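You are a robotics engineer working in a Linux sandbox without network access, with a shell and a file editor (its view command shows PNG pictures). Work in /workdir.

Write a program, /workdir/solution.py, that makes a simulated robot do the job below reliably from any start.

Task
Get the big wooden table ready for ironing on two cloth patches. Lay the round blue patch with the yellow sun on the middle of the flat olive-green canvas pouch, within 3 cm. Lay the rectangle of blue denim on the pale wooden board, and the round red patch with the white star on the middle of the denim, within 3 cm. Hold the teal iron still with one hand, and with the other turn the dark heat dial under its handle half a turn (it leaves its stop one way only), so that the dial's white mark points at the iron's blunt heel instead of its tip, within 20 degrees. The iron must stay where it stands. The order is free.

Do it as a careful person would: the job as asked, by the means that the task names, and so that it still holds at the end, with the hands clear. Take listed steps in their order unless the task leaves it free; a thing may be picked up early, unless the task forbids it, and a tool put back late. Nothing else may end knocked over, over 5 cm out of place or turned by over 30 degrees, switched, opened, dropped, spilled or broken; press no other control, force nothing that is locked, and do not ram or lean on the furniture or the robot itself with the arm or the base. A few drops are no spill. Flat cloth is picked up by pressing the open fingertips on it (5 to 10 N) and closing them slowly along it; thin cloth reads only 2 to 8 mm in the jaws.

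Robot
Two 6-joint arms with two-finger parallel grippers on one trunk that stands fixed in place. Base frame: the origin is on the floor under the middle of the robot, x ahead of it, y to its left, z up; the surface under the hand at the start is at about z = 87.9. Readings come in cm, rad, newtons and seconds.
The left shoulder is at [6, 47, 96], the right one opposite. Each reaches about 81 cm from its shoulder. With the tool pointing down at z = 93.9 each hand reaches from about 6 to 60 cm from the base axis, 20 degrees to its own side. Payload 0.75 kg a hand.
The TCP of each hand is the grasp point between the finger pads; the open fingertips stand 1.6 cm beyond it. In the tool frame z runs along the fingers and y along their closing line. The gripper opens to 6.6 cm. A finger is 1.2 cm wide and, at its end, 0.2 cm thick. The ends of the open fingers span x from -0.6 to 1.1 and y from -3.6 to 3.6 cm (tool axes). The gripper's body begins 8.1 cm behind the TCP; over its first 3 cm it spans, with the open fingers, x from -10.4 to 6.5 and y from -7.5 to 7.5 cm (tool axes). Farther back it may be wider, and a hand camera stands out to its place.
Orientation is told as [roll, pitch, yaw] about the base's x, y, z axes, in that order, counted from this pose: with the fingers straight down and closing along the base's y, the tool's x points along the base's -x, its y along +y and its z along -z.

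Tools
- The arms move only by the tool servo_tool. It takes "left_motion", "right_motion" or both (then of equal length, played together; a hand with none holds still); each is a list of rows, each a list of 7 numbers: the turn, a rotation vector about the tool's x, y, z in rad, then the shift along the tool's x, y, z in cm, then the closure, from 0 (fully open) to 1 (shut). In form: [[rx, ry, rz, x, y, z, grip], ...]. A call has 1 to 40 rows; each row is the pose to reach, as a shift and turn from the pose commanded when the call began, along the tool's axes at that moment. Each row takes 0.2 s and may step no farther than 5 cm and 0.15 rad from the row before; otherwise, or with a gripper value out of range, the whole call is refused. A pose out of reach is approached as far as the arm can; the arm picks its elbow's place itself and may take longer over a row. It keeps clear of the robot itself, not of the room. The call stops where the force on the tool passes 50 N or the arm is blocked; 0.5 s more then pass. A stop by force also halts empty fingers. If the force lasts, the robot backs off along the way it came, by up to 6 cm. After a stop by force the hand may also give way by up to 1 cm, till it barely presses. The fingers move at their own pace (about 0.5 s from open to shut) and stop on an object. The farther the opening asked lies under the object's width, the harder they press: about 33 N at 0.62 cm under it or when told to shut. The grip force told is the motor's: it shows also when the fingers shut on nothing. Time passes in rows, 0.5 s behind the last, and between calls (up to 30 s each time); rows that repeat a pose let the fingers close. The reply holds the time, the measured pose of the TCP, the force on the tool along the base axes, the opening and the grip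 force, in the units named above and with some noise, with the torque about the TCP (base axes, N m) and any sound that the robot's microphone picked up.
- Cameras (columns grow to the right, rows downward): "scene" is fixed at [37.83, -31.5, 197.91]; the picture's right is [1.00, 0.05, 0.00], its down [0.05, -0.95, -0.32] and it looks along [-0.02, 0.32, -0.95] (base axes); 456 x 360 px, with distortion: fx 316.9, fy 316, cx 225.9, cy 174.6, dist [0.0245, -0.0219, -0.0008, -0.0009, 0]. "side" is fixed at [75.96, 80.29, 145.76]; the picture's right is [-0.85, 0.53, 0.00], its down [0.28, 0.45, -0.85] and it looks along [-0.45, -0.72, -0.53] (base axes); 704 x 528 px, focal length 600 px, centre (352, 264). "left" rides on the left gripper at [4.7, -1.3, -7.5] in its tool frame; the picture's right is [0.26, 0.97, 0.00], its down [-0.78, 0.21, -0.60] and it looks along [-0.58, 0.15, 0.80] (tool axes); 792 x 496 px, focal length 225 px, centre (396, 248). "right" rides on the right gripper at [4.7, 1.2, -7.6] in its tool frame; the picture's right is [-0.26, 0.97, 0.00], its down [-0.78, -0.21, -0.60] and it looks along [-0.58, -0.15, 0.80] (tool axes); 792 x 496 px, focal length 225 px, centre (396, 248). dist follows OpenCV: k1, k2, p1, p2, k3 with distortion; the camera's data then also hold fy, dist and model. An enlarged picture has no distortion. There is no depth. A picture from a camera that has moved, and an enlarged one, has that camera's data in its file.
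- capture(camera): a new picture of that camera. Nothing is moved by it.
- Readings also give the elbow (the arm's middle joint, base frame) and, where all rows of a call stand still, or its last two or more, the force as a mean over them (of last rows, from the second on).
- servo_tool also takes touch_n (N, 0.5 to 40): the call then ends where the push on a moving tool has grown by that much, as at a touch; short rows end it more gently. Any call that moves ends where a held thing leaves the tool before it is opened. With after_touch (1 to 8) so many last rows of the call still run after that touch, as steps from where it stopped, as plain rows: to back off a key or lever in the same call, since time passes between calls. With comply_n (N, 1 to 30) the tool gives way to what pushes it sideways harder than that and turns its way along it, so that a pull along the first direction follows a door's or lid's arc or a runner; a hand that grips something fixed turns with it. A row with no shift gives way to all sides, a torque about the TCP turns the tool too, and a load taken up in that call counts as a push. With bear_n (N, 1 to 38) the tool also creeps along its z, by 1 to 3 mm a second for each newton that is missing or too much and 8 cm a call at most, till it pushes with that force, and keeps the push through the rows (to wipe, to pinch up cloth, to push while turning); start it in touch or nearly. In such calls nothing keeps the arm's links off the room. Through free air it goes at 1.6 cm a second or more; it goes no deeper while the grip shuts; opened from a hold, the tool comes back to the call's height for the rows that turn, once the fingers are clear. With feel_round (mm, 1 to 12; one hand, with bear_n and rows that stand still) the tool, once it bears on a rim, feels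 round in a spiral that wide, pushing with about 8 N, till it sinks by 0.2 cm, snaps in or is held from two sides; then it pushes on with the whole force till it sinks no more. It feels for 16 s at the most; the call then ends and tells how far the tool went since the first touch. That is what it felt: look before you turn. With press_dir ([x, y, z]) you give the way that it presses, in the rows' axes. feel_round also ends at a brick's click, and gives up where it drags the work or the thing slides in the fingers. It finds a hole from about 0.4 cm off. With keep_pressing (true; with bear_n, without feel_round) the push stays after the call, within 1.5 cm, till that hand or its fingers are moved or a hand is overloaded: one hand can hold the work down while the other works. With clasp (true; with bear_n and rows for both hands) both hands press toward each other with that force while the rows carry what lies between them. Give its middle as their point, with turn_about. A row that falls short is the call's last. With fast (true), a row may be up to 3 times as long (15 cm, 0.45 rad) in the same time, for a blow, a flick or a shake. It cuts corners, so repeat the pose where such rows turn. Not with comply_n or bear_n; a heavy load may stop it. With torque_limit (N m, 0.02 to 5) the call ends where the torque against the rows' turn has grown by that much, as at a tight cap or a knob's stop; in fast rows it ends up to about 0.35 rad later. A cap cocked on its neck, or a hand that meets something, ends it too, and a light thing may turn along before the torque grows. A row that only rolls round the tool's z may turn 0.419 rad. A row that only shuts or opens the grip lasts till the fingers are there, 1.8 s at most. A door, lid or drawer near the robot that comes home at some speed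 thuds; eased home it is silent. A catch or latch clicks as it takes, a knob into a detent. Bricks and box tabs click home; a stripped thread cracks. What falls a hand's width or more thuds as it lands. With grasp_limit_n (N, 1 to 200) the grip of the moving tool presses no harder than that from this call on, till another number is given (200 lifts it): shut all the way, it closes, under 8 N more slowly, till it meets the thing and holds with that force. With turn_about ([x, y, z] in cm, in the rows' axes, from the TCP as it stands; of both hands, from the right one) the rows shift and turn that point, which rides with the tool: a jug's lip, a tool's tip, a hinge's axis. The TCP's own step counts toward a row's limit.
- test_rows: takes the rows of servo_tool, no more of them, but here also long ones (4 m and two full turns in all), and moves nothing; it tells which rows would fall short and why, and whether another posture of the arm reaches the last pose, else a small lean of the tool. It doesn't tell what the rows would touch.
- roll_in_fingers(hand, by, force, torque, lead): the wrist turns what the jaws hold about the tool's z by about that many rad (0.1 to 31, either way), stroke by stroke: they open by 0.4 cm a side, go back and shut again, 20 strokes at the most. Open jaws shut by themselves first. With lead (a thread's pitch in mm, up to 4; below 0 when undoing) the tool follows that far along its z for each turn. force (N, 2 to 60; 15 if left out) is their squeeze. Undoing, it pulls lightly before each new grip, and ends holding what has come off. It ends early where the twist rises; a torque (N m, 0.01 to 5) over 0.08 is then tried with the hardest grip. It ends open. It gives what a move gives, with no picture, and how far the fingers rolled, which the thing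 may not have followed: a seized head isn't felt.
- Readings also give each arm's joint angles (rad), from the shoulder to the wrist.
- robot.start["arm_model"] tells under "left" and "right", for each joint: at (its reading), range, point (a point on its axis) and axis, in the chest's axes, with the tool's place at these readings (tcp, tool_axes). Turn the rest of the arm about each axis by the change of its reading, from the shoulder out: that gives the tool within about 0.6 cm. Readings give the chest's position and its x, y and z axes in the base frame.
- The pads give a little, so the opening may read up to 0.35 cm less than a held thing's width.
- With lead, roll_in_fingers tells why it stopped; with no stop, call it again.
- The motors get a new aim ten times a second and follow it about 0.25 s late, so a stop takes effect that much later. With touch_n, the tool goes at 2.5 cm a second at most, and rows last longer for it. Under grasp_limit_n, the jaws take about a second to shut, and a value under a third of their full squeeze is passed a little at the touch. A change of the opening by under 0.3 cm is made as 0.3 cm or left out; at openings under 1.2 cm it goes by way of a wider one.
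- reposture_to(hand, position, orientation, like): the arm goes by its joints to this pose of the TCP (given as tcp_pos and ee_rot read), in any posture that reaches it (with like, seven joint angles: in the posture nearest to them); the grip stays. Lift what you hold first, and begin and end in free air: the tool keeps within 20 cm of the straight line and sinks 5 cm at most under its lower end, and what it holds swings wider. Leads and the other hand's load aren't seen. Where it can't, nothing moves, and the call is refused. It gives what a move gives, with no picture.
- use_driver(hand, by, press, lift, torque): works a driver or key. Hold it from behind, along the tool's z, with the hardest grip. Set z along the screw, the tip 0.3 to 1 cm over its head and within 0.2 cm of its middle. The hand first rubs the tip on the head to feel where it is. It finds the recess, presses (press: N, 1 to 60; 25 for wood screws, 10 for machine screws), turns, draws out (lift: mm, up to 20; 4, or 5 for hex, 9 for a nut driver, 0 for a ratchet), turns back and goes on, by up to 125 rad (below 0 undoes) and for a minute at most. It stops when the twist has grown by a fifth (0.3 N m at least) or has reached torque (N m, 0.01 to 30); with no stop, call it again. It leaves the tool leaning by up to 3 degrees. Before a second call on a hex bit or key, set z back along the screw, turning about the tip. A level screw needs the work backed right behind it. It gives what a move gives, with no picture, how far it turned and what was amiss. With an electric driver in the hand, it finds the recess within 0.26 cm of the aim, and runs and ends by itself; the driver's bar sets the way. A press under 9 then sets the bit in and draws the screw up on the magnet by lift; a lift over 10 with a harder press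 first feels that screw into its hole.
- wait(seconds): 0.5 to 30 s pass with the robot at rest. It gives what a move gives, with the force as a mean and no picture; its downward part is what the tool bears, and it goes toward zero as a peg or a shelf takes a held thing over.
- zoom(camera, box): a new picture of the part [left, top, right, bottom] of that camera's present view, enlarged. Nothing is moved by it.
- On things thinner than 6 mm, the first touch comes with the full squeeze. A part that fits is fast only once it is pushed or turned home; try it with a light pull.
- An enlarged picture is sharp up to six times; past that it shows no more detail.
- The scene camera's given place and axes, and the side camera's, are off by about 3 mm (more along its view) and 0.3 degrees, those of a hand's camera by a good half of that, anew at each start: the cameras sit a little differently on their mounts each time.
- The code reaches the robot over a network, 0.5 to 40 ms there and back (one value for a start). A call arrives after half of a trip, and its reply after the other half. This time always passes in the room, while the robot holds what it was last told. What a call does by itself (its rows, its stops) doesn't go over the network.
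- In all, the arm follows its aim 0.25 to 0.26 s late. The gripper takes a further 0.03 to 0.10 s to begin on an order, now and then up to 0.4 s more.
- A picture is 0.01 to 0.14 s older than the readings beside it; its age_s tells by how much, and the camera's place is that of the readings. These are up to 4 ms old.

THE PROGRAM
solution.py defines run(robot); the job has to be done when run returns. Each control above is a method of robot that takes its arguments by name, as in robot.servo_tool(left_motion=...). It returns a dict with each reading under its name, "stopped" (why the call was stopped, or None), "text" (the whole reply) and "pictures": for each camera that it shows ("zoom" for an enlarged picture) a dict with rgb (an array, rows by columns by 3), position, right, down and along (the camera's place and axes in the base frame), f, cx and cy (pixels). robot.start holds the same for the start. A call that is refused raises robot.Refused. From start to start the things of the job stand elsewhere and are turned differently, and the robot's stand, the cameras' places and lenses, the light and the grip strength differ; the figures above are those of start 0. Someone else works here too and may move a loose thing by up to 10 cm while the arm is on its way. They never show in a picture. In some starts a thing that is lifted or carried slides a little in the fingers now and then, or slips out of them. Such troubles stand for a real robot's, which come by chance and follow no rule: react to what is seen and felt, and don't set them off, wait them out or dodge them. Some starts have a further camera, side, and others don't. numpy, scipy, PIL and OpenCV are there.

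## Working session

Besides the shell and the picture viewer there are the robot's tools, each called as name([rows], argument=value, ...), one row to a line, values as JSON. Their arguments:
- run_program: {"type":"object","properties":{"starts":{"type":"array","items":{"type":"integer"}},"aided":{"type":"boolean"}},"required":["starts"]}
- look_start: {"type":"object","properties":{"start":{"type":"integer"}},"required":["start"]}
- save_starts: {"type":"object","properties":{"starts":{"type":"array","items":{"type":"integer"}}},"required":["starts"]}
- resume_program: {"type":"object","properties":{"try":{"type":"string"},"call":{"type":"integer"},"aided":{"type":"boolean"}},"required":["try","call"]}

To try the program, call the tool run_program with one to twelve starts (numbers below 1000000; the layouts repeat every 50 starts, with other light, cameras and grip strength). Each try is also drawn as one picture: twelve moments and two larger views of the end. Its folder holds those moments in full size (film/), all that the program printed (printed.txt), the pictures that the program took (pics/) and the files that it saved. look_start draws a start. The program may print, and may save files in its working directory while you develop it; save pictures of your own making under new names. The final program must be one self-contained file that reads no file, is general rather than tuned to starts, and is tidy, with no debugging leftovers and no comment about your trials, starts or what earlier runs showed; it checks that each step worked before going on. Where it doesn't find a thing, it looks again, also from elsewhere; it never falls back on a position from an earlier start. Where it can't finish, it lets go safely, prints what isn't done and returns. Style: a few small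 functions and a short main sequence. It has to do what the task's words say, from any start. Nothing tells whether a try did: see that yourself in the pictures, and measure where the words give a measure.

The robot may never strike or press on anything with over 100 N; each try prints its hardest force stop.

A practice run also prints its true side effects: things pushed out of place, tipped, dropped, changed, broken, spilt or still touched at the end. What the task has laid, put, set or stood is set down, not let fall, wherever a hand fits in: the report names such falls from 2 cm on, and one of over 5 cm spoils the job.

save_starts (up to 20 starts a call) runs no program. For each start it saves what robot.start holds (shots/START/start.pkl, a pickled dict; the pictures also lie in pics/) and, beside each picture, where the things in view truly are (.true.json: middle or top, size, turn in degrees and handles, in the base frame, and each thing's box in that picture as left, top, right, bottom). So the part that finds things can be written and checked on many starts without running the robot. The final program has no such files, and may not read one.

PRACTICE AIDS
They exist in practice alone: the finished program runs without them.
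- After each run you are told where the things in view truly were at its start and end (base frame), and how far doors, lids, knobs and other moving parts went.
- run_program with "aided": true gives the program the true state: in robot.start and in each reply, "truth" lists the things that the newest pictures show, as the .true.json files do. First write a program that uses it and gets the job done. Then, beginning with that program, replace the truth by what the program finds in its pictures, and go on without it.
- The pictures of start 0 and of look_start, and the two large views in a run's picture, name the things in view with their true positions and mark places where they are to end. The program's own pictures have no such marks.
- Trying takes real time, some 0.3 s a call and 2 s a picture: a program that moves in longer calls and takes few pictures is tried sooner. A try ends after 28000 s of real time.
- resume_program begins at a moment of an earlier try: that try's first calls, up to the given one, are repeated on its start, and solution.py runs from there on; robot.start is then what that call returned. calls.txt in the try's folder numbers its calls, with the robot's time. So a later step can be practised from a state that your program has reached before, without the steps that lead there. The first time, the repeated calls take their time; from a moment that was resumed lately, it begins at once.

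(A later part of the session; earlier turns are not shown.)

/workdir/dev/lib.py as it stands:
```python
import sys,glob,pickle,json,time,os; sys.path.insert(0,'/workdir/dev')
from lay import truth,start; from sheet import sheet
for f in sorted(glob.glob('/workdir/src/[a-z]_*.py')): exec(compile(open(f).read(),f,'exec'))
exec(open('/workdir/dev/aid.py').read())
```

```bash
cd /workdir && dev/mk m6 && cat src/e_slide.py src/f_lay.py; head -30 dev/ks.py
```

```text
1369 solution.py
# ---------------------------------------------------------------- sliding a flat thing

HEADINGS = np.radians(np.arange(-180, 180, 15))
LEANS = (0, 0.15, -0.15, 0.3, -0.3, -0.45)
INSET = 1.5  # how far inside the table's edge a thing's middle stays while its end overhangs
EDGE_SPAN = 44  # how far to either side the edge is used; beyond that the table may end


def from_the_top(spot, headings=HEADINGS):
    """Upright and leaning poses with the fingertips at a spot."""
    return [frame(pointing(heading, np.pi / 2 - lean), spot, TIPS) for heading in headings for lean in LEANS]


def upright_ease(work, arm, pose, *shifts):
    """A score for how freely and how upright a hand comes down to a pose, and to these shifts from it."""
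    poses = [shifted(pose, by + height * UP) for by in (0, *shifts) for height in (0, 7)]
    return work.ease(arm, *poses) - 12 * abs(pose[2, 0]) - 0.3 * abs(arm.inverse(pose)[5])


def behind_rim(thing, goal):
    """Two places for the fingertips from which they push a flat thing straight toward a goal."""
    back = heading_of(thing.at - goal)
    rim = [thing.extents(heading)[0] * toward(heading) for heading in (back - 0.5, back + 0.5)]
    return thing.at + 1.5 * toward(back) + rim


def set_fingertips(work, arm, thing, goal, by_rim):
    """Bring the fingertips down behind a flat thing's rim, or else on its middle."""
    def score(pose):
        camera_beyond_edge = max(work["table"].beyond_rim(placed(pose, CAMERA) + goal - thing.at), -2.5)
        finger_room = min(work.clearance(arm.balls(arm.inverse(shifted(pose, UP)), opening)[:12]).min(), 0.6)
        return upright_ease(work, arm, pose, goal - thing.at) - camera_beyond_edge + 8 * finger_room

    if by_rim:
        left, right = behind_rim(thing, goal)
        headings = heading_of(left - right) + np.radians([-90, 90])
        opening, poses = min(norm(left - right), OPEN), from_the_top((left + right) / 2, headings)
    else:
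        opening, poses = 1.5, from_the_top(thing.top + 0.5 * toward(work["table"].yaw))
    arm.set_jaws(opening)
    work.approach(arm, thing, best(poses, score, f"slide the {thing.name}"), (7 * UP, 2.5 * UP, 0.5 * UP))


def slide(work, arm, thing, goal, by_rim):
    """Draw a flat thing toward a goal, bit by bit, for as long as it follows the fingertips; tell whether it has."""
    def rest():
        return placed(work["table"].pose, goal_on_table) - thing.at

    force = 1 if thing.at[2] > NOMINAL_HEIGHT + 1 else 5 if by_rim else 4  # more would drag along what it lies on
    forward, goal_on_table = toward(heading_of(goal - thing.at)), placed(inv(work["table"].pose), goal)
    set_fingertips(work, arm, thing, goal, by_rim)
    arm.touch_down(force)
    work.look(arm, thing, at_edge=True)
    first_place, first_pose, lag = thing.at, arm.pose, 0
    for longest in (2.5, 2.5, *[6] * 10):
        before, step = arm.pose, rest() * min(0.9, longest / norm(rest()))
        arm.glide(shifted(before, step), stride=0.8, **arm.bearing(force))
        gone = (arm.pose - before)[:3, 3] * (1, 1, 0)
        thing.at, lag = thing.at + gone, lag + step - gone
        work.look(arm, thing, at_edge=True)
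        follows = norm((thing.at - first_place)[:2] - (arm.pose - first_pose)[:2, 3]) < (3 if by_rim else 1.1)
        if rest() @ forward < 0.3 or not follows:
            break
    if by_rim or not follows:  # the soft joints would spring forward as the fingers come free
        arm.glide(shifted(arm.pose, -lag - 0.4 * forward), stride=0.8, **arm.bearing(force))
    arm.lift_off(6)
    work.look(arm, thing, at_edge=True)
    return follows


def next_stop(work, arm, thing, by_rim):
    """Where a thing goes first on its way, round the others, to a place on the table's edge where it can be taken."""
    def room(points, enough):
        return min(enough, *(other.beyond_rim(points).min() for other in others))

    def score(option):
        ease, *stops = option
        track = np.vstack([np.linspace(start, end, 9)[1:] for start, end in zip((thing.at, *stops), stops)])
        length = norm(np.diff((thing.at, *stops), axis=0), axis=1).sum()
        free, behind = room(track[:, None] + rim, 0.5), room(behind_rim(thing, stops[0]), 1.6)
        return ease + 5 * free + 5 * by_rim * behind - 0.15 * length - len(stops) if free > least_room else -np.inf

    table = work["table"]
    others = [other for other in work.things.values() if other not in (thing, table)]
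    rim, least_room = thing.rim - thing.at, room(thing.rim, 0) - 0.5
    nearest, side = thing.at + (INSET + table.beyond_rim(thing.at)) * toward(table.yaw), toward(table.yaw + np.pi / 2)
    goals, options = nearest + np.outer(range(-30, 32, 2), side), []
    for goal in goals[abs(goals[:, 1]) < EDGE_SPAN]:
        ease, _ = best_scoop(work, arm, Thing(thing.name, goal, thing.yaw))
        options += [(ease, goal)] + [(ease, thing.at + aside * side, goal) for aside in range(-22, 24, 4)]
    return best(options, score, f"slide the {thing.name} to the edge")[1]


def slide_over_edge(work, arm, thing):
    """Slide a thing by its top, or by its rim where the fingers slip on that; tell the heading that gets under it."""
    by_rim = False
    for _ in range(6):
        ease, heading = best_scoop(work, arm, thing)
        if ease > -np.inf and work["table"].beyond_rim(thing.at) > -INSET - 0.45:
            return heading
        place = thing.at
        if not slide(work, arm, thing, next_stop(work, arm, thing, by_rim), by_rim) and norm(thing.at - place) < 2:
            by_rim = not by_rim
    raise Setback(f"the {thing.name} does not slide to the table's edge")


def nudge(work, thing, by):
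    """Hold the fingertips just clear of the base behind a thing's rim, and open them to push it along.

    They go higher where earlier nudges have dragged the base, and lower where these have missed the thing.
    """
    def behind(askew, side, lean):
        heading = heading_of(by) + askew
        contact = max(raised, key=lambda point: np.cos(heading_of(thing.at - point) - heading))
        overhang = base.beyond_rim(contact)
        push = min(norm(by[:2]), 2.4, 4.4 - dragged, overhang + 1.4 if overhang > -0.7 else np.inf)
        spot = np.r_[contact[:2], level + clear + 0.6 * abs(lean)] + (push - OPEN / 2 - 0.2) * toward(heading)
        return frame(pointing(heading + side * np.pi / 2, np.pi / 2 - lean), spot, TIPS), push

    def score(option):
        return upright_ease(work, arm, behind(*option)[0]) - 15 * option[0] ** 2

    arm, base = work.arm_for(thing), min(work["pouch"], work["board"], key=lambda base: base.beyond_rim(thing.at))
    work.nudges[base.name].append((thing.at, base.at))
    moves = np.diff(work.nudges[base.name], axis=0)
    misses, dragged = (norm(moves[:, 0], axis=1) < 0.5).sum(), norm(moves[:, 1].sum(0))
    if dragged > 3.6:
        raise Setback(f"the {base.name} goes along with the {thing.name}")
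    level, clear = max(thing.at[2], base.top[2]), 0.1 + 0.07 * dragged - 0.12 * misses
    raised = thing.rim[thing.rim[:, 2] > min(level, thing.rim[:, 2].max()) - 0.3]
    options = list(itertools.product(np.linspace(-0.75, 0.75, 7), (1, -1), LEANS))
    pose, push = behind(*best(options, score, f"nudge the {thing.name}"))
    arm.set_jaws(OPEN - 2 * push - 1.4)
    work.approach(arm, thing, pose, (7 * UP, 2 * UP, 0.7 * UP))
    arm.sink_to(pose[2, 3])
    arm.set_jaws(OPEN, rows=10)
    arm.lift_off(6)


# ---------------------------------------------------------------- lifting and laying a flat thing

FACE_GRIP = (THINNEST, 0.8)
SCOOP_DIP, TWIST = 0.6, 1.35


def lower_tip(arm):
    return TIPS - (0, arm.sign * OPEN / 2, 0)


def scoop(arm, heading, tip, dip=SCOOP_DIP, twist=0.0):
    """The pose with one open finger above the other and the lower one's tip at `tip`."""
    return frame(pointing(heading, dip, arm.sign * (np.pi / 2 - twist)), tip, lower_tip(arm))


def bite(arm, thing, pose):
    """How far the lower finger reaches under a thing."""
    heading = heading_of(pose[:3, 2])
    return thing.extents(heading)[0] - (thing.at - placed(pose, lower_tip(arm))) @ toward(heading)


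def scoop_way(arm, thing, table, heading):
    """The poses that lead the lower finger down beside the table's edge and in under a thing's overhang."""
    rim, _ = thing.extents(heading)
    back = max(rim - 2.1, (0.7 - table.beyond_rim(thing.at)) / np.cos(heading - table.yaw))
    stations = ((rim + 5, 3.5), (rim + 3, -3.2), (back, -3.2))
    return [scoop(arm, heading, thing.at - off * toward(heading) + height * UP) for off, height in stations]


def best_scoop(work, arm, thing):
    """The score and the heading of the best way to get under a thing at the table's edge."""
    def score(heading):
        *way_in, under = scoop_way(arm, thing, work["table"], heading)
        if bite(arm, thing, under) < 0.9:
            return -np.inf
        rim, corner = thing.extents(heading)
        return work.ease(arm, *way_in, under, shifted(under, 10 * UP)) + 3 * bite(arm, thing, under) + rim - corner

    return max((score(heading), heading) for heading in work["table"].yaw + np.linspace(-0.8, 0.8, 17))


def hanging_height(length):
    """How high the open jaws' lower tip is when, shut, they hold so long a flat thing with its far end down."""
    return length * np.sin(SCOOP_DIP) - OPEN / 2 * np.cos(SCOOP_DIP) + 0.3


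def settle_at_edge(arm, pose, **options):
    """Go to a pose beside the table, or a little short of it if the finger meets the table; tell which."""
    arm.glide(pose, stride=1.0, **options)
    if norm(arm.read("contact_force")) > 21:
        back = -0.6 * toward(heading_of(pose[:3, 2]))
        arm.glide(shifted(arm.pose, back))
        pose = shifted(pose, back)
    if way(arm.pose, pose) > 0.2:
        arm.settle(pose)
    return pose


def take_by_faces(work, arm, thing, heading):
    """Raise the overhanging end on the lower finger and shut the jaws on its faces; tell how the thing is held."""
    place = thing.at
    arm.set_jaws(OPEN)
    work.travel(arm, scoop_way(arm, thing, work["table"], heading)[0])
    for station in (1, 2):
        work.look(arm, thing, at_edge=True)
        if norm(thing.at - place) > 1.5:
            raise Moved(f"the {thing.name} has been moved at the table's edge")
        under = settle_at_edge(arm, scoop_way(arm, thing, work["table"], heading)[station], touch_n=35)
    rim, corner = thing.extents(heading)
    ahead = rim - bite(arm, thing, under) / np.cos(SCOOP_DIP)
    settle_at_edge(arm, shifted(under, (3.2 + hanging_height(ahead + corner)) * UP))
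    arm.set_jaws(1.3, rows=8)
    face = ring(corner + 0.4, 0, y=TIPS[2] + ahead)[:, [0, 2, 1]]
    arm.grip(thing.name, 200, *FACE_GRIP, np.r_[face, face - face[:, 2:] * (0, 0.2 * arm.sign, 0)])
    del work[thing.name]
    arm.glide(shifted(arm.pose, 5 * UP))
    return ahead, rim, hanging_height(ahead + corner)


def put_by_faces(work, arm, name, ahead, rim, height):
    """Rest the far end on the base, let the near end down on the lower finger, and twist that out from under it."""
    def stations(heading, dip):
        tips = ((ahead + 0.6, height + 3), (ahead + 0.6, max(height, 1)), (rim - 1.1, 1), (rim, 1.1, dip, TWIST))
        return [scoop(arm, heading, base.top - back * toward(heading) + up * UP, *steep) for back, up, *steep in tips]

    def score(poses):
        carry = [between(arm.pose, poses[0], share) for share in eased(8)]
        twist = [between(*poses[-2:], share, lower_tip(arm)) for share in eased(3)]
        ease = work.ease(arm, *carry, *poses[1:-1], *twist, shifted(poses[-1], 5 * UP))
        return ease - 0.03 * way(arm.pose, poses[0]) - 20 * poses[-1][2, 2]

    base = work[BASES[name][-1]]
    options = [stations(heading, dip) for heading in HEADINGS for dip in (0.9, 1.05, 1.2)]
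    above, resting, low, steep = (inv(base.pose) @ pose for pose in best(options, score, f"lay the {name}"))
    arm.glide(base.pose @ above)
    work.look(arm, base)
    arm.settle(base.pose @ resting)
    arm.check_grip(name, *FACE_GRIP)
    arm.set_jaws(OPEN, rows=12)
    arm.settle(base.pose @ low)
    arm.glide(base.pose @ steep, stride=0.6, point=lower_tip(arm))
    arm.glide(shifted(arm.pose, -5 * arm.pose[:3, 2]), stride=0.6)


def put_aside(work, arm):
    """Lay what a hand carries right under it, but well inside the table's edge."""
    table, tip = work.things["table"], lower_tip(arm)
    arm.glide(shifted(arm.pose, max(table.beyond_rim(placed(arm.pose, tip)) + 5, 0) * toward(table.yaw)))
    arm.glide(shifted(arm.pose, (0.8 - work.clearance(arm.balls(arm.joints)).min()) * UP), stride=0.8)
    arm.set_jaws(OPEN, rows=12)
    steep = scoop(arm, heading_of(arm.pose[:3, 2]), placed(arm.pose, tip), 1.2, TWIST)
    if work.ease(arm, *(between(arm.pose, steep, share, tip) for share in eased(4))) > 0:
        arm.glide(steep, stride=0.6, point=tip)


def carry_over(work, name):
    """Slide a thing part way over the table's edge, take it there and lay it on its base, wherever that is by then."""
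    thing = work[name]
    arm = work.arm_for(thing, work[BASES[name][-1]])
    hold = take_by_faces(work, arm, thing, slide_over_edge(work, arm, thing))
    lifted = arm.pose
    for _ in range(3):
        try:
            return put_by_faces(work, arm, name, *hold)
        except Moved:
            arm.glide(lifted)
            work.search_scene()
    raise Setback(f"the {BASES[name][-1]} is not to be found")


# kinematic dry run of the laying steps, with things displaced: ks.py VARIANTS [starts]
from lib import *
import lib
from multiprocessing import Pool
HI=np.array([3.13,1.25,3.1,3.13,2.22,3.13]); LO=np.array([-3.13,-1.84,0.3,-3.13,0.05,-3.13])
class K(Arm):
    joints=property(lambda s:s.q)
    def read(s,n): return {'finger_gap':s.gap,'contact_force':np.zeros(3),'gripper_force':0}[n]
    def play(s,path,openings=None,**o):
        f=sys._getframe(1); st=[]
        while f: st.append(f.f_code.co_name); f=f.f_back
        who=[x for x in st if x not in('play','follow','glide','settle','settle_at_edge','approach')][0]
        P=np.array([s.q,*path]); B=np.array([s.balls(q) for q in P])
        if min((P-LO).min(),(HI-P).min())<0: s.notes.add(f'{who}:limit{np.minimum(P-LO,HI-P).min(0).argmin()}')
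        if abs(np.diff(P,axis=0)).max()>.5: s.notes.add(f'{who}:jump')
        g=gaps(B[:,:-7],SHOULDER_BALLS+np.r_[s.shoulder,0]).min()
        if g<-1: s.notes.add(f'{who}:self{g:.0f}')
        c=s.w.clearance(B[:,28:]).min()
        if c<0.1: s.notes.add(f'{who}:hit{c:.1f}')
        s.q=path[-1]
    def grip(s,what,force,least,most,*l): s.gap=6.2 if least>1 else .2
    def release(s): pass
_t=lib.take_by_faces
def _take(w,arm,thing,h):
    b=bite(arm,thing,scoop_way(arm,thing,w['table'],h)[-1])
    if b<1.25: w.notes.add(f'bite{b:.2f}')
    return _t(w,arm,thing,h)
lib.take_by_faces=_take
def fake(s):
    class R: start=start(s)
```

run_program(starts=[300,302,304,306,308,310,312,315,318,320,326,328], aided=true)

```text
start 300: the program ran to its end; ended at 567 s after 293 calls; force stops 0; side effects: none; picture: runs/074_start300/film.png
truly, at the start (base frame, cm): iron-on patch middle [38.1, 28.9, 88.1], turned -131.0 degrees; stiff canvas pouch middle [48.2, 42.4, 88.9], turned -15.0 degrees; stiffened denim cuff middle [27.9, -36.7, 88.1], turned 171.0 degrees; sanded sign board middle [45.9, -24.2, 88.9], turned -96.0 degrees; sew-on patch middle [33.8, -7.6, 88.1], turned 72.0 degrees; iron middle [44.6, 13.6, 95.5], turned 172.0 degrees; iron heat dial middle [43.1, 13.8, 95.8], turned to 0.0 degrees (shut 0.0, open 270.0); yarn core middle [57.6, -47.5, 90.4], turned -96.0 degrees; thread cone middle [58.9, -54.7, 93.7], turned -146.0 degrees; yarn core middle [58.2, -41.5, 90.4], turned -96.0 degrees; yarn core middle [58.8, -35.6, 90.4], turned -96.0 degrees; thread cone middle [64.5, 10.1, 93.7], turned 108.0 degrees
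truly, at the end (base frame, cm): iron-on patch middle [48.5, 42.5, 90.1], turned -105.0 degrees; stiff canvas pouch middle [48.2, 42.4, 88.9], turned -15.0 degrees; stiffened denim cuff middle [46.8, -24.2, 90.1], turned -179.0 degrees; sanded sign board middle [45.9, -24.2, 88.9], turned -96.0 degrees; sew-on patch middle [46.7, -24.2, 90.4], turned 34.0 degrees; iron middle [44.7, 14.4, 95.5], turned 175.0 degrees; iron heat dial middle [43.2, 14.5, 95.8], turned to 180.0 degrees (shut 0.0, open 270.0); thread cone middle [58.9, -54.7, 93.7], turned -146.0 degrees
truly, parts that move: iron heat dial turns from 0 (shut) to 270 (open) degrees: 0 at the start, 0 to 180.1 on the way, 180 at the end; yarn winder crank turns from 0 (shut) to 360 (open) degrees: 0 at the start, 0 to 0 on the way, 0 at the end; yarn winder spindle turns from 0 (shut) to 360 (open) degrees: 0 at the start, 0 to 0 on the way, 0 at the end; arbor press ram slides from 0 (shut) to 61 (open) mm: -0 at the start, -0 to -0 on the way, -0 at the end
The table is ready for ironing.

start 302: the program ran to its end; ended at 601 s after 312 calls; force stops 0; side effects: none; picture: runs/074_start302/film.png
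truly, at the start (base frame, cm): iron-on patch middle [41.6, 31.9, 88.1], turned -103.0 degrees; stiff canvas pouch middle [55.0, 37.0, 89.0], turned 83.0 degrees; stiffened denim cuff middle [41.0, -28.5, 88.1], turned -21.0 degrees; sanded sign board middle [54.2, -22.7, 89.0], turned -90.0 degrees; sew-on patch middle [36.0, -6.6, 88.1], turned -68.0 degrees; iron middle [43.4, 16.9, 95.5], turned 177.0 degrees; iron heat dial middle [41.9, 16.9, 95.9], turned to 0.0 degrees (shut 0.0, open 270.0)
truly, at the end (base frame, cm): iron-on patch middle [54.9, 37.0, 90.1], turned -91.0 degrees; stiff canvas pouch middle [55.0, 37.0, 89.0], turned 83.0 degrees; stiffened denim cuff middle [54.8, -22.6, 90.1], turned -14.0 degrees; sanded sign board middle [54.2, -22.7, 89.0], turned -90.0 degrees; sew-on patch middle [55.3, -22.8, 90.4], turned -105.0 degrees; iron middle [43.7, 16.8, 95.5], turned 178.0 degrees; iron heat dial middle [42.2, 16.9, 95.9], turned to 179.8 degrees (shut 0.0, open 270.0)
truly, parts that move: iron heat dial turns from 0 (shut) to 270 (open) degrees: 0 at the start, 0 to 179.8 on the way, 179.8 at the end; yarn winder crank turns from 0 (shut) to 360 (open) degrees: 0 at the start, 0 to 0 on the way, 0 at the end; yarn winder spindle turns from 0 (shut) to 360 (open) degrees: 0 at the start, 0 to 0 on the way, 0 at the end
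The table is ready for ironing.

start 304: the program ran to its end; ended at 631 s after 343 calls; force stops 0; side effects: none; picture: runs/074_start304/film.png
truly, at the start (base frame, cm): iron-on patch middle [32.1, 26.5, 88.3], turned -29.0 degrees; stiff canvas pouch middle [46.0, 29.7, 89.1], turned -88.0 degrees; stiffened denim cuff middle [30.7, -35.9, 88.3], turned -142.0 degrees; sanded sign board middle [46.3, -25.1, 89.1], turned -89.0 degrees; sew-on patch middle [35.0, -4.7, 88.3], turned 177.0 degrees; iron middle [35.1, 9.3, 95.7], turned 172.0 degrees; iron heat dial middle [33.6, 9.5, 96.0], turned to 0.0 degrees (shut 0.0, open 270.0); leather label middle [54.6, 49.6, 88.3], turned -88.0 degrees; leather label middle [54.8, 41.1, 88.3], turned -87.0 degrees; leather label middle [54.4, 58.1, 88.3], turned -89.0 degrees; yarn core middle [60.8, -46.7, 90.6], turned -89.0 degrees; yarn core middle [60.6, -40.8, 90.6], turned -89.0 degrees; thread cone middle [62.9, -53.7, 93.9], turned -139.0 degrees; leather label middle [61.1, 49.8, 88.3], turned -89.0 degrees; yarn core middle [60.5, -34.8, 90.6], turned -89.0 degrees; leather label middle [61.3, 41.3, 88.3], turned -85.0 degrees
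truly, at the end (base frame, cm): iron-on patch middle [45.9, 29.8, 90.3], turned -30.0 degrees; stiff canvas pouch middle [46.0, 29.7, 89.1], turned -88.0 degrees; stiffened denim cuff middle [46.3, -25.7, 90.3], turned -123.0 degrees; sanded sign board middle [46.3, -25.1, 89.1], turned -89.0 degrees; sew-on patch middle [46.5, -26.0, 90.6], turned 118.0 degrees; iron middle [35.0, 9.2, 95.7], turned 171.0 degrees; iron heat dial middle [33.5, 9.4, 96.0], turned to 180.0 degrees (shut 0.0, open 270.0); leather label middle [54.4, 58.1, 88.3], turned -89.0 degrees
truly, parts that move: iron heat dial turns from 0 (shut) to 270 (open) degrees: 0 at the start, 0 to 180 on the way, 180 at the end; yarn winder crank turns from 0 (shut) to 360 (open) degrees: 0 at the start, 0 to 0 on the way, 0 at the end
The table is ready for ironing.

start 306: the program ran to its end; ended at 568 s after 291 calls; force stops 0; side effects: none; picture: runs/074_start306/film.png
truly, at the start (base frame, cm): iron-on patch middle [32.3, 44.1, 88.2], turned -157.0 degrees; stiff canvas pouch middle [44.4, 55.4, 89.1], turned 110.0 degrees; stiffened denim cuff middle [39.5, -23.1, 88.2], turned -92.0 degrees; sanded sign board middle [53.5, -16.1, 89.1], turned -86.0 degrees; sew-on patch middle [38.0, -7.2, 88.2], turned 66.0 degrees; iron middle [44.9, 14.2, 95.6], turned -110.0 degrees; iron heat dial middle [44.4, 12.8, 96.0], turned to 0.0 degrees (shut 0.0, open 270.0); thread cone middle [65.8, 21.0, 93.8], turned 118.0 degrees
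truly, at the end (base frame, cm): iron-on patch middle [44.9, 55.9, 90.2], turned -148.0 degrees; stiff canvas pouch middle [44.4, 55.4, 89.1], turned 110.0 degrees; stiffened denim cuff middle [54.0, -16.3, 90.2], turned -90.0 degrees; sanded sign board middle [53.5, -16.1, 89.1], turned -86.0 degrees; sew-on patch middle [54.4, -16.5, 90.5], turned 35.0 degrees; iron middle [44.7, 14.2, 95.6], turned -108.0 degrees; iron heat dial middle [44.2, 12.7, 96.0], turned to 179.8 degrees (shut 0.0, open 270.0)
truly, parts that move: iron heat dial turns from 0 (shut) to 270 (open) degrees: 0 at the start, 0 to 179.8 on the way, 179.8 at the end; yarn winder crank turns from 0 (shut) to 360 (open) degrees: 0 at the start, 0 to 0 on the way, 0 at the end
The table is ready for ironing.

start 308: the program ran to its end; ended at 572 s after 292 calls; force stops 0; side effects: none; picture: runs/074_start308/film.png
truly, at the start (base frame, cm): iron-on patch middle [36.6, 39.6, 87.9], turned 145.0 degrees; stiff canvas pouch middle [48.8, 40.5, 88.8], turned 94.0 degrees; stiffened denim cuff middle [40.2, -31.2, 87.9], turned 122.0 degrees; sanded sign board middle [54.9, -14.9, 88.8], turned -86.0 degrees; sew-on patch middle [40.6, -18.3, 87.9], turned 95.0 degrees; iron middle [42.3, 9.1, 95.4], turned 8.0 degrees; iron heat dial middle [43.8, 9.3, 95.7], turned to 0.0 degrees (shut 0.0, open 270.0); thread cone middle [67.2, 22.1, 93.5], turned 118.0 degrees
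truly, at the end (base frame, cm): iron-on patch middle [48.9, 40.3, 89.9], turned 147.0 degrees; stiff canvas pouch middle [48.8, 40.5, 88.8], turned 94.0 degrees; stiffened denim cuff middle [54.8, -15.1, 89.9], turned 130.0 degrees; sanded sign board middle [54.9, -14.9, 88.8], turned -86.0 degrees; sew-on patch middle [55.1, -14.9, 90.2], turned 92.0 degrees; iron middle [42.4, 9.2, 95.4], turned 8.0 degrees; iron heat dial middle [43.8, 9.4, 95.7], turned to 180.0 degrees (shut 0.0, open 270.0)
truly, parts that move: iron heat dial turns from 0 (shut) to 270 (open) degrees: 0 at the start, 0 to 180 on the way, 180 at the end
The table is ready for ironing.

start 310: the program ran to its end; ended at 590 s after 305 calls; force stops 0; side effects: none; picture: runs/074_start310/film.png
truly, at the start (base frame, cm): iron-on patch middle [40.7, 34.1, 88.9], turned -121.0 degrees; stiff canvas pouch middle [57.4, 33.7, 89.7], turned -105.0 degrees; stiffened denim cuff middle [34.4, -28.1, 88.9], turned 176.0 degrees; sanded sign board middle [50.4, -27.2, 89.7], turned -96.0 degrees; sew-on patch middle [37.8, -15.0, 88.9], turned 7.0 degrees; iron middle [41.1, 4.1, 96.3], turned 82.0 degrees; iron heat dial middle [41.4, 5.6, 96.6], turned to 0.0 degrees (shut 0.0, open 270.0); yarn core middle [61.9, -50.7, 91.2], turned -96.0 degrees; yarn core middle [62.6, -44.7, 91.2], turned -96.0 degrees; thread cone middle [63.1, -57.8, 94.5], turned -147.0 degrees; yarn core middle [63.3, -38.7, 91.2], turned -96.0 degrees
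truly, at the end (base frame, cm): iron-on patch middle [58.4, 34.3, 90.9], turned -104.0 degrees; stiff canvas pouch middle [57.4, 33.7, 89.7], turned -105.0 degrees; stiffened denim cuff middle [50.7, -27.1, 90.9], turned 180.0 degrees; sanded sign board middle [50.4, -27.2, 89.7], turned -96.0 degrees; sew-on patch middle [51.0, -27.3, 91.2], turned -17.0 degrees; iron middle [41.5, 3.7, 96.3], turned 79.0 degrees; iron heat dial middle [41.8, 5.1, 96.6], turned to 180.2 degrees (shut 0.0, open 270.0)
truly, parts that move: iron heat dial turns from 0 (shut) to 270 (open) degrees: 0 at the start, 0 to 181.1 on the way, 180.2 at the end
Setback: the blue patch is not where it was.
The table is ready for ironing.

start 312: the program ran to its end; ended at 618 s after 323 calls; force stops 0; side effects: none; picture: runs/074_start312/film.png
truly, at the start (base frame, cm): iron-on patch middle [36.5, 36.1, 88.1], turned -65.0 degrees; stiff canvas pouch middle [49.5, 37.2, 88.9], turned -81.0 degrees; stiffened denim cuff middle [38.3, -34.0, 88.1], turned 6.0 degrees; sanded sign board middle [54.1, -22.6, 88.9], turned -87.0 degrees; sew-on patch middle [39.6, -21.1, 88.1], turned -77.0 degrees; iron middle [48.3, 10.4, 95.5], turned 113.0 degrees; iron heat dial middle [47.7, 11.8, 95.8], turned to 0.0 degrees (shut 0.0, open 270.0)
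truly, at the end (base frame, cm): iron-on patch middle [49.8, 37.0, 90.1], turned -62.0 degrees; stiff canvas pouch middle [49.5, 37.2, 88.9], turned -81.0 degrees; stiffened denim cuff middle [55.0, -22.3, 90.1], turned 46.0 degrees; sanded sign board middle [54.1, -22.6, 88.9], turned -87.0 degrees; sew-on patch middle [55.5, -22.1, 90.4], turned -80.0 degrees; iron middle [48.4, 10.7, 95.5], turned 113.0 degrees; iron heat dial middle [47.8, 12.1, 95.8], turned to 179.7 degrees (shut 0.0, open 270.0)
truly, parts that move: iron heat dial turns from 0 (shut) to 270 (open) degrees: 0 at the start, 0 to 180 on the way, 179.7 at the end; yarn winder crank turns from 0 (shut) to 360 (open) degrees: 0 at the start, 0 to 0 on the way, 0 at the end
The table is ready for ironing.

start 315: the program ran to its end; ended at 657 s after 367 calls; force stops 0; side effects: none; picture: runs/074_start315/film.png
truly, at the start (base frame, cm): iron-on patch middle [47.9, 21.4, 88.0], turned 139.0 degrees; stiff canvas pouch middle [61.8, 31.5, 88.9], turned -91.0 degrees; stiffened denim cuff middle [41.6, -32.0, 88.0], turned -77.0 degrees; sanded sign board middle [57.9, -37.4, 88.9], turned -95.0 degrees; sew-on patch middle [41.6, -15.5, 88.0], turned -71.0 degrees; iron middle [53.8, 1.8, 95.4], turned 159.0 degrees; iron heat dial middle [52.4, 2.4, 95.8], turned to 0.0 degrees (shut 0.0, open 270.0)
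truly, at the end (base frame, cm): iron-on patch middle [61.8, 31.4, 90.0], turned 150.0 degrees; stiff canvas pouch middle [61.8, 31.5, 88.9], turned -91.0 degrees; stiffened denim cuff middle [57.4, -38.1, 90.0], turned -65.0 degrees; sanded sign board middle [57.9, -37.4, 88.9], turned -95.0 degrees; sew-on patch middle [57.3, -38.4, 90.3], turned -129.0 degrees; iron middle [53.7, 2.0, 95.4], turned 159.0 degrees; iron heat dial middle [52.3, 2.5, 95.8], turned to 180.1 degrees (shut 0.0, open 270.0)
truly, parts that move: iron heat dial turns from 0 (shut) to 270 (open) degrees: 0 at the start, 0 to 180.1 on the way, 180.1 at the end; yarn winder crank turns from 0 (shut) to 360 (open) degrees: 0 at the start, 0 to 0 on the way, 0 at the end; bobbin winder power switch turns from 0 (shut) to 90 (open) degrees: 0 at the start, 0 to 0 on the way, 0 at the end
Setback: the denim is not where it was.
The table is ready for ironing.

start 318: the program ran to its end; ended at 560 s after 316 calls; force stops 0; side effects: none; picture: runs/074_start318/film.png
truly, at the start (base frame, cm): iron-on patch middle [33.4, 42.4, 87.8], turned -160.0 degrees; stiff canvas pouch middle [46.4, 56.8, 88.6], turned -6.0 degrees; stiffened denim cuff middle [33.8, -28.4, 87.8], turned 103.0 degrees; sanded sign board middle [49.7, -13.7, 88.6], turned -91.0 degrees; sew-on patch middle [34.5, -7.6, 87.8], turned -79.0 degrees; iron middle [40.5, 18.6, 95.2], turned -162.0 degrees; iron heat dial middle [39.1, 18.1, 95.5], turned to 0.0 degrees (shut 0.0, open 270.0); thread cone middle [65.1, -43.0, 93.4], turned -142.0 degrees; yarn core middle [63.2, -36.0, 90.1], turned -91.0 degrees; thread cone middle [65.5, 22.0, 93.4], turned 113.0 degrees
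truly, at the end (base frame, cm): iron-on patch middle [46.5, 57.4, 89.8], turned -91.0 degrees; stiff canvas pouch middle [46.5, 56.9, 88.6], turned -6.0 degrees; stiffened denim cuff middle [49.1, -14.0, 89.8], turned 129.0 degrees; sanded sign board middle [49.7, -13.7, 88.6], turned -91.0 degrees; sew-on patch middle [49.3, -14.8, 90.1], turned -88.0 degrees; iron middle [40.3, 18.6, 95.2], turned -162.0 degrees; iron heat dial middle [38.9, 18.2, 95.5], turned to 179.8 degrees (shut 0.0, open 270.0)
truly, parts that move: iron heat dial turns from 0 (shut) to 270 (open) degrees: 0 at the start, 0 to 182.5 on the way, 179.8 at the end; yarn winder crank turns from 0 (shut) to 360 (open) degrees: 0 at the start, 0 to 0 on the way, 0 at the end; yarn winder spindle turns from 0 (shut) to 360 (open) degrees: 0 at the start, 0 to 0 on the way, 0 at the end
The table is ready for ironing.

start 320: the program ran to its end; ended at 622 s after 327 calls; force stops 0; side effects: none; picture: runs/074_start320/film.png
truly, at the start (base frame, cm): iron-on patch middle [33.2, 43.8, 88.0], turned -101.0 degrees; stiff canvas pouch middle [46.3, 37.6, 88.8], turned 95.0 degrees; stiffened denim cuff middle [34.2, -28.3, 88.0], turned 26.0 degrees; sanded sign board middle [48.5, -19.3, 88.8], turned -92.0 degrees; sew-on patch middle [35.5, -15.5, 88.0], turned -14.0 degrees; iron middle [41.5, 13.1, 95.4], turned 14.0 degrees; iron heat dial middle [42.9, 13.4, 95.7], turned to 0.0 degrees (shut 0.0, open 270.0); thread cone middle [62.0, 19.4, 93.6], turned 116.0 degrees; thread cone middle [62.3, 10.4, 93.6], turned 29.0 degrees; thread cone middle [65.4, -45.6, 93.6], turned -138.0 degrees; yarn core middle [63.1, -38.6, 90.3], turned -88.0 degrees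; wound bobbin middle [60.6, 28.7, 88.8], turned -88.0 degrees; steel bobbin middle [60.5, 32.3, 88.8], turned -88.0 degrees; yarn core middle [62.9, -32.6, 90.3], turned -88.0 degrees; bobbin dish middle [60.5, 32.3, 88.4], turned -88.0 degrees
truly, at the end (base frame, cm): iron-on patch middle [46.2, 37.3, 90.0], turned -95.0 degrees; stiff canvas pouch middle [46.3, 37.6, 88.8], turned 95.0 degrees; stiffened denim cuff middle [48.6, -19.8, 90.0], turned 54.0 degrees; sanded sign board middle [48.5, -19.3, 88.8], turned -92.0 degrees; sew-on patch middle [48.6, -19.9, 90.3], turned -28.0 degrees; iron middle [41.4, 12.9, 95.4], turned 14.0 degrees; iron heat dial middle [42.8, 13.3, 95.7], turned to 179.8 degrees (shut 0.0, open 270.0); leather label middle [55.2, 66.1, 88.0], turned -88.0 degrees; leather label middle [55.5, 57.6, 88.0], turned -88.0 degrees
truly, parts that move: iron heat dial turns from 0 (shut) to 270 (open) degrees: 0 at the start, 0 to 181.8 on the way, 179.8 at the end; yarn winder crank turns from 0 (shut) to 360 (open) degrees: 0 at the start, 0 to 0 on the way, 0 at the end; yarn winder spindle turns from 0 (shut) to 360 (open) degrees: 0 at the start, 0 to 0 on the way, 0 at the end; arbor press ram slides from 0 (shut) to 61 (open) mm: -0 at the start, -0 to -0 on the way, -0 at the end
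The table is ready for ironing.

start 326: the program ran to its end; ended at 576 s after 311 calls; force stops 0; side effects: none; picture: runs/074_start326/film.png
truly, at the start (base frame, cm): iron-on patch middle [31.8, 42.0, 88.2], turned 132.0 degrees; stiff canvas pouch middle [47.3, 38.8, 89.1], turned 77.0 degrees; stiffened denim cuff middle [30.2, -19.7, 88.2], turned -10.0 degrees; sanded sign board middle [45.3, -17.8, 89.1], turned 93.0 degrees; sew-on patch middle [33.5, -8.9, 88.2], turned 6.0 degrees; iron middle [39.3, 8.9, 95.6], turned 147.0 degrees; iron heat dial middle [38.0, 9.7, 96.0], turned to 0.0 degrees (shut 0.0, open 270.0); thread cone middle [61.3, -46.6, 93.8], turned -143.0 degrees; yarn core middle [59.5, -39.5, 90.6], turned -92.0 degrees; yarn core middle [59.8, -33.5, 90.6], turned -92.0 degrees; thread cone middle [62.9, 18.4, 93.8], turned 112.0 degrees; thread cone middle [62.5, 9.4, 93.8], turned 24.0 degrees; yarn core middle [60.0, -27.5, 90.6], turned -92.0 degrees; wound bobbin middle [62.3, 27.8, 89.0], turned -92.0 degrees
truly, at the end (base frame, cm): iron-on patch middle [47.3, 39.1, 90.2], turned 128.0 degrees; stiff canvas pouch middle [47.3, 38.8, 89.1], turned 77.0 degrees; stiffened denim cuff middle [45.7, -17.7, 90.2], turned 0.0 degrees; sanded sign board middle [45.3, -17.8, 89.1], turned 93.0 degrees; sew-on patch middle [46.3, -18.0, 90.5], turned -39.0 degrees; iron middle [39.3, 8.7, 95.6], turned 148.0 degrees; iron heat dial middle [38.0, 9.5, 96.0], turned to 179.7 degrees (shut 0.0, open 270.0)
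truly, parts that move: iron heat dial turns from 0 (shut) to 270 (open) degrees: 0 at the start, 0 to 179.7 on the way, 179.7 at the end; yarn winder crank turns from 0 (shut) to 360 (open) degrees: 0 at the start, 0 to 0 on the way, 0 at the end; arbor press ram slides from 0 (shut) to 61 (open) mm: -0 at the start, -0 to -0 on the way, -0 at the end; yarn winder spindle turns from 0 (shut) to 360 (open) degrees: 0 at the start, 0 to 0 on the way, 0 at the end
The table is ready for ironing.

start 328: the program ran to its end; ended at 590 s after 306 calls; force stops 0; side effects: none; picture: runs/074_start328/film.png
truly, at the start (base frame, cm): iron-on patch middle [43.4, 31.4, 88.0], turned -26.0 degrees; stiff canvas pouch middle [55.9, 33.8, 88.8], turned -97.0 degrees; stiffened denim cuff middle [31.8, -31.4, 88.0], turned -17.0 degrees; sanded sign board middle [47.8, -28.2, 88.8], turned 92.0 degrees; sew-on patch middle [33.6, -13.1, 88.0], turned 93.0 degrees; iron middle [44.4, 12.8, 95.4], turned 0.0 degrees; iron heat dial middle [45.9, 12.8, 95.7], turned to 0.0 degrees (shut 0.0, open 270.0); yarn core middle [60.7, -48.6, 90.3], turned -96.0 degrees; thread cone middle [62.0, -55.7, 93.6], turned -146.0 degrees; yarn core middle [61.4, -42.6, 90.3], turned -96.0 degrees; yarn core middle [62.0, -36.6, 90.3], turned -96.0 degrees
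truly, at the end (base frame, cm): iron-on patch middle [55.8, 33.9, 90.0], turned -16.0 degrees; stiff canvas pouch middle [55.9, 33.8, 88.8], turned -97.0 degrees; stiffened denim cuff middle [47.7, -27.9, 90.0], turned 1.0 degrees; sanded sign board middle [47.8, -28.2, 88.8], turned 92.0 degrees; sew-on patch middle [47.9, -28.0, 90.3], turned 45.0 degrees; iron middle [44.4, 12.9, 95.4], turned 0.0 degrees; iron heat dial middle [45.8, 12.9, 95.7], turned to 179.7 degrees (shut 0.0, open 270.0)
truly, parts that move: iron heat dial turns from 0 (shut) to 270 (open) degrees: 0 at the start, 0 to 179.7 on the way, 179.7 at the end; yarn winder crank turns from 0 (shut) to 360 (open) degrees: 0 at the start, 0 to 0 on the way, 0 at the end; yarn winder spindle turns from 0 (shut) to 360 (open) degrees: 0 at the start, 0 to 0 on the way, 0 at the end
Setback: the blue patch is not where it was.
The table is ready for ironing.
```

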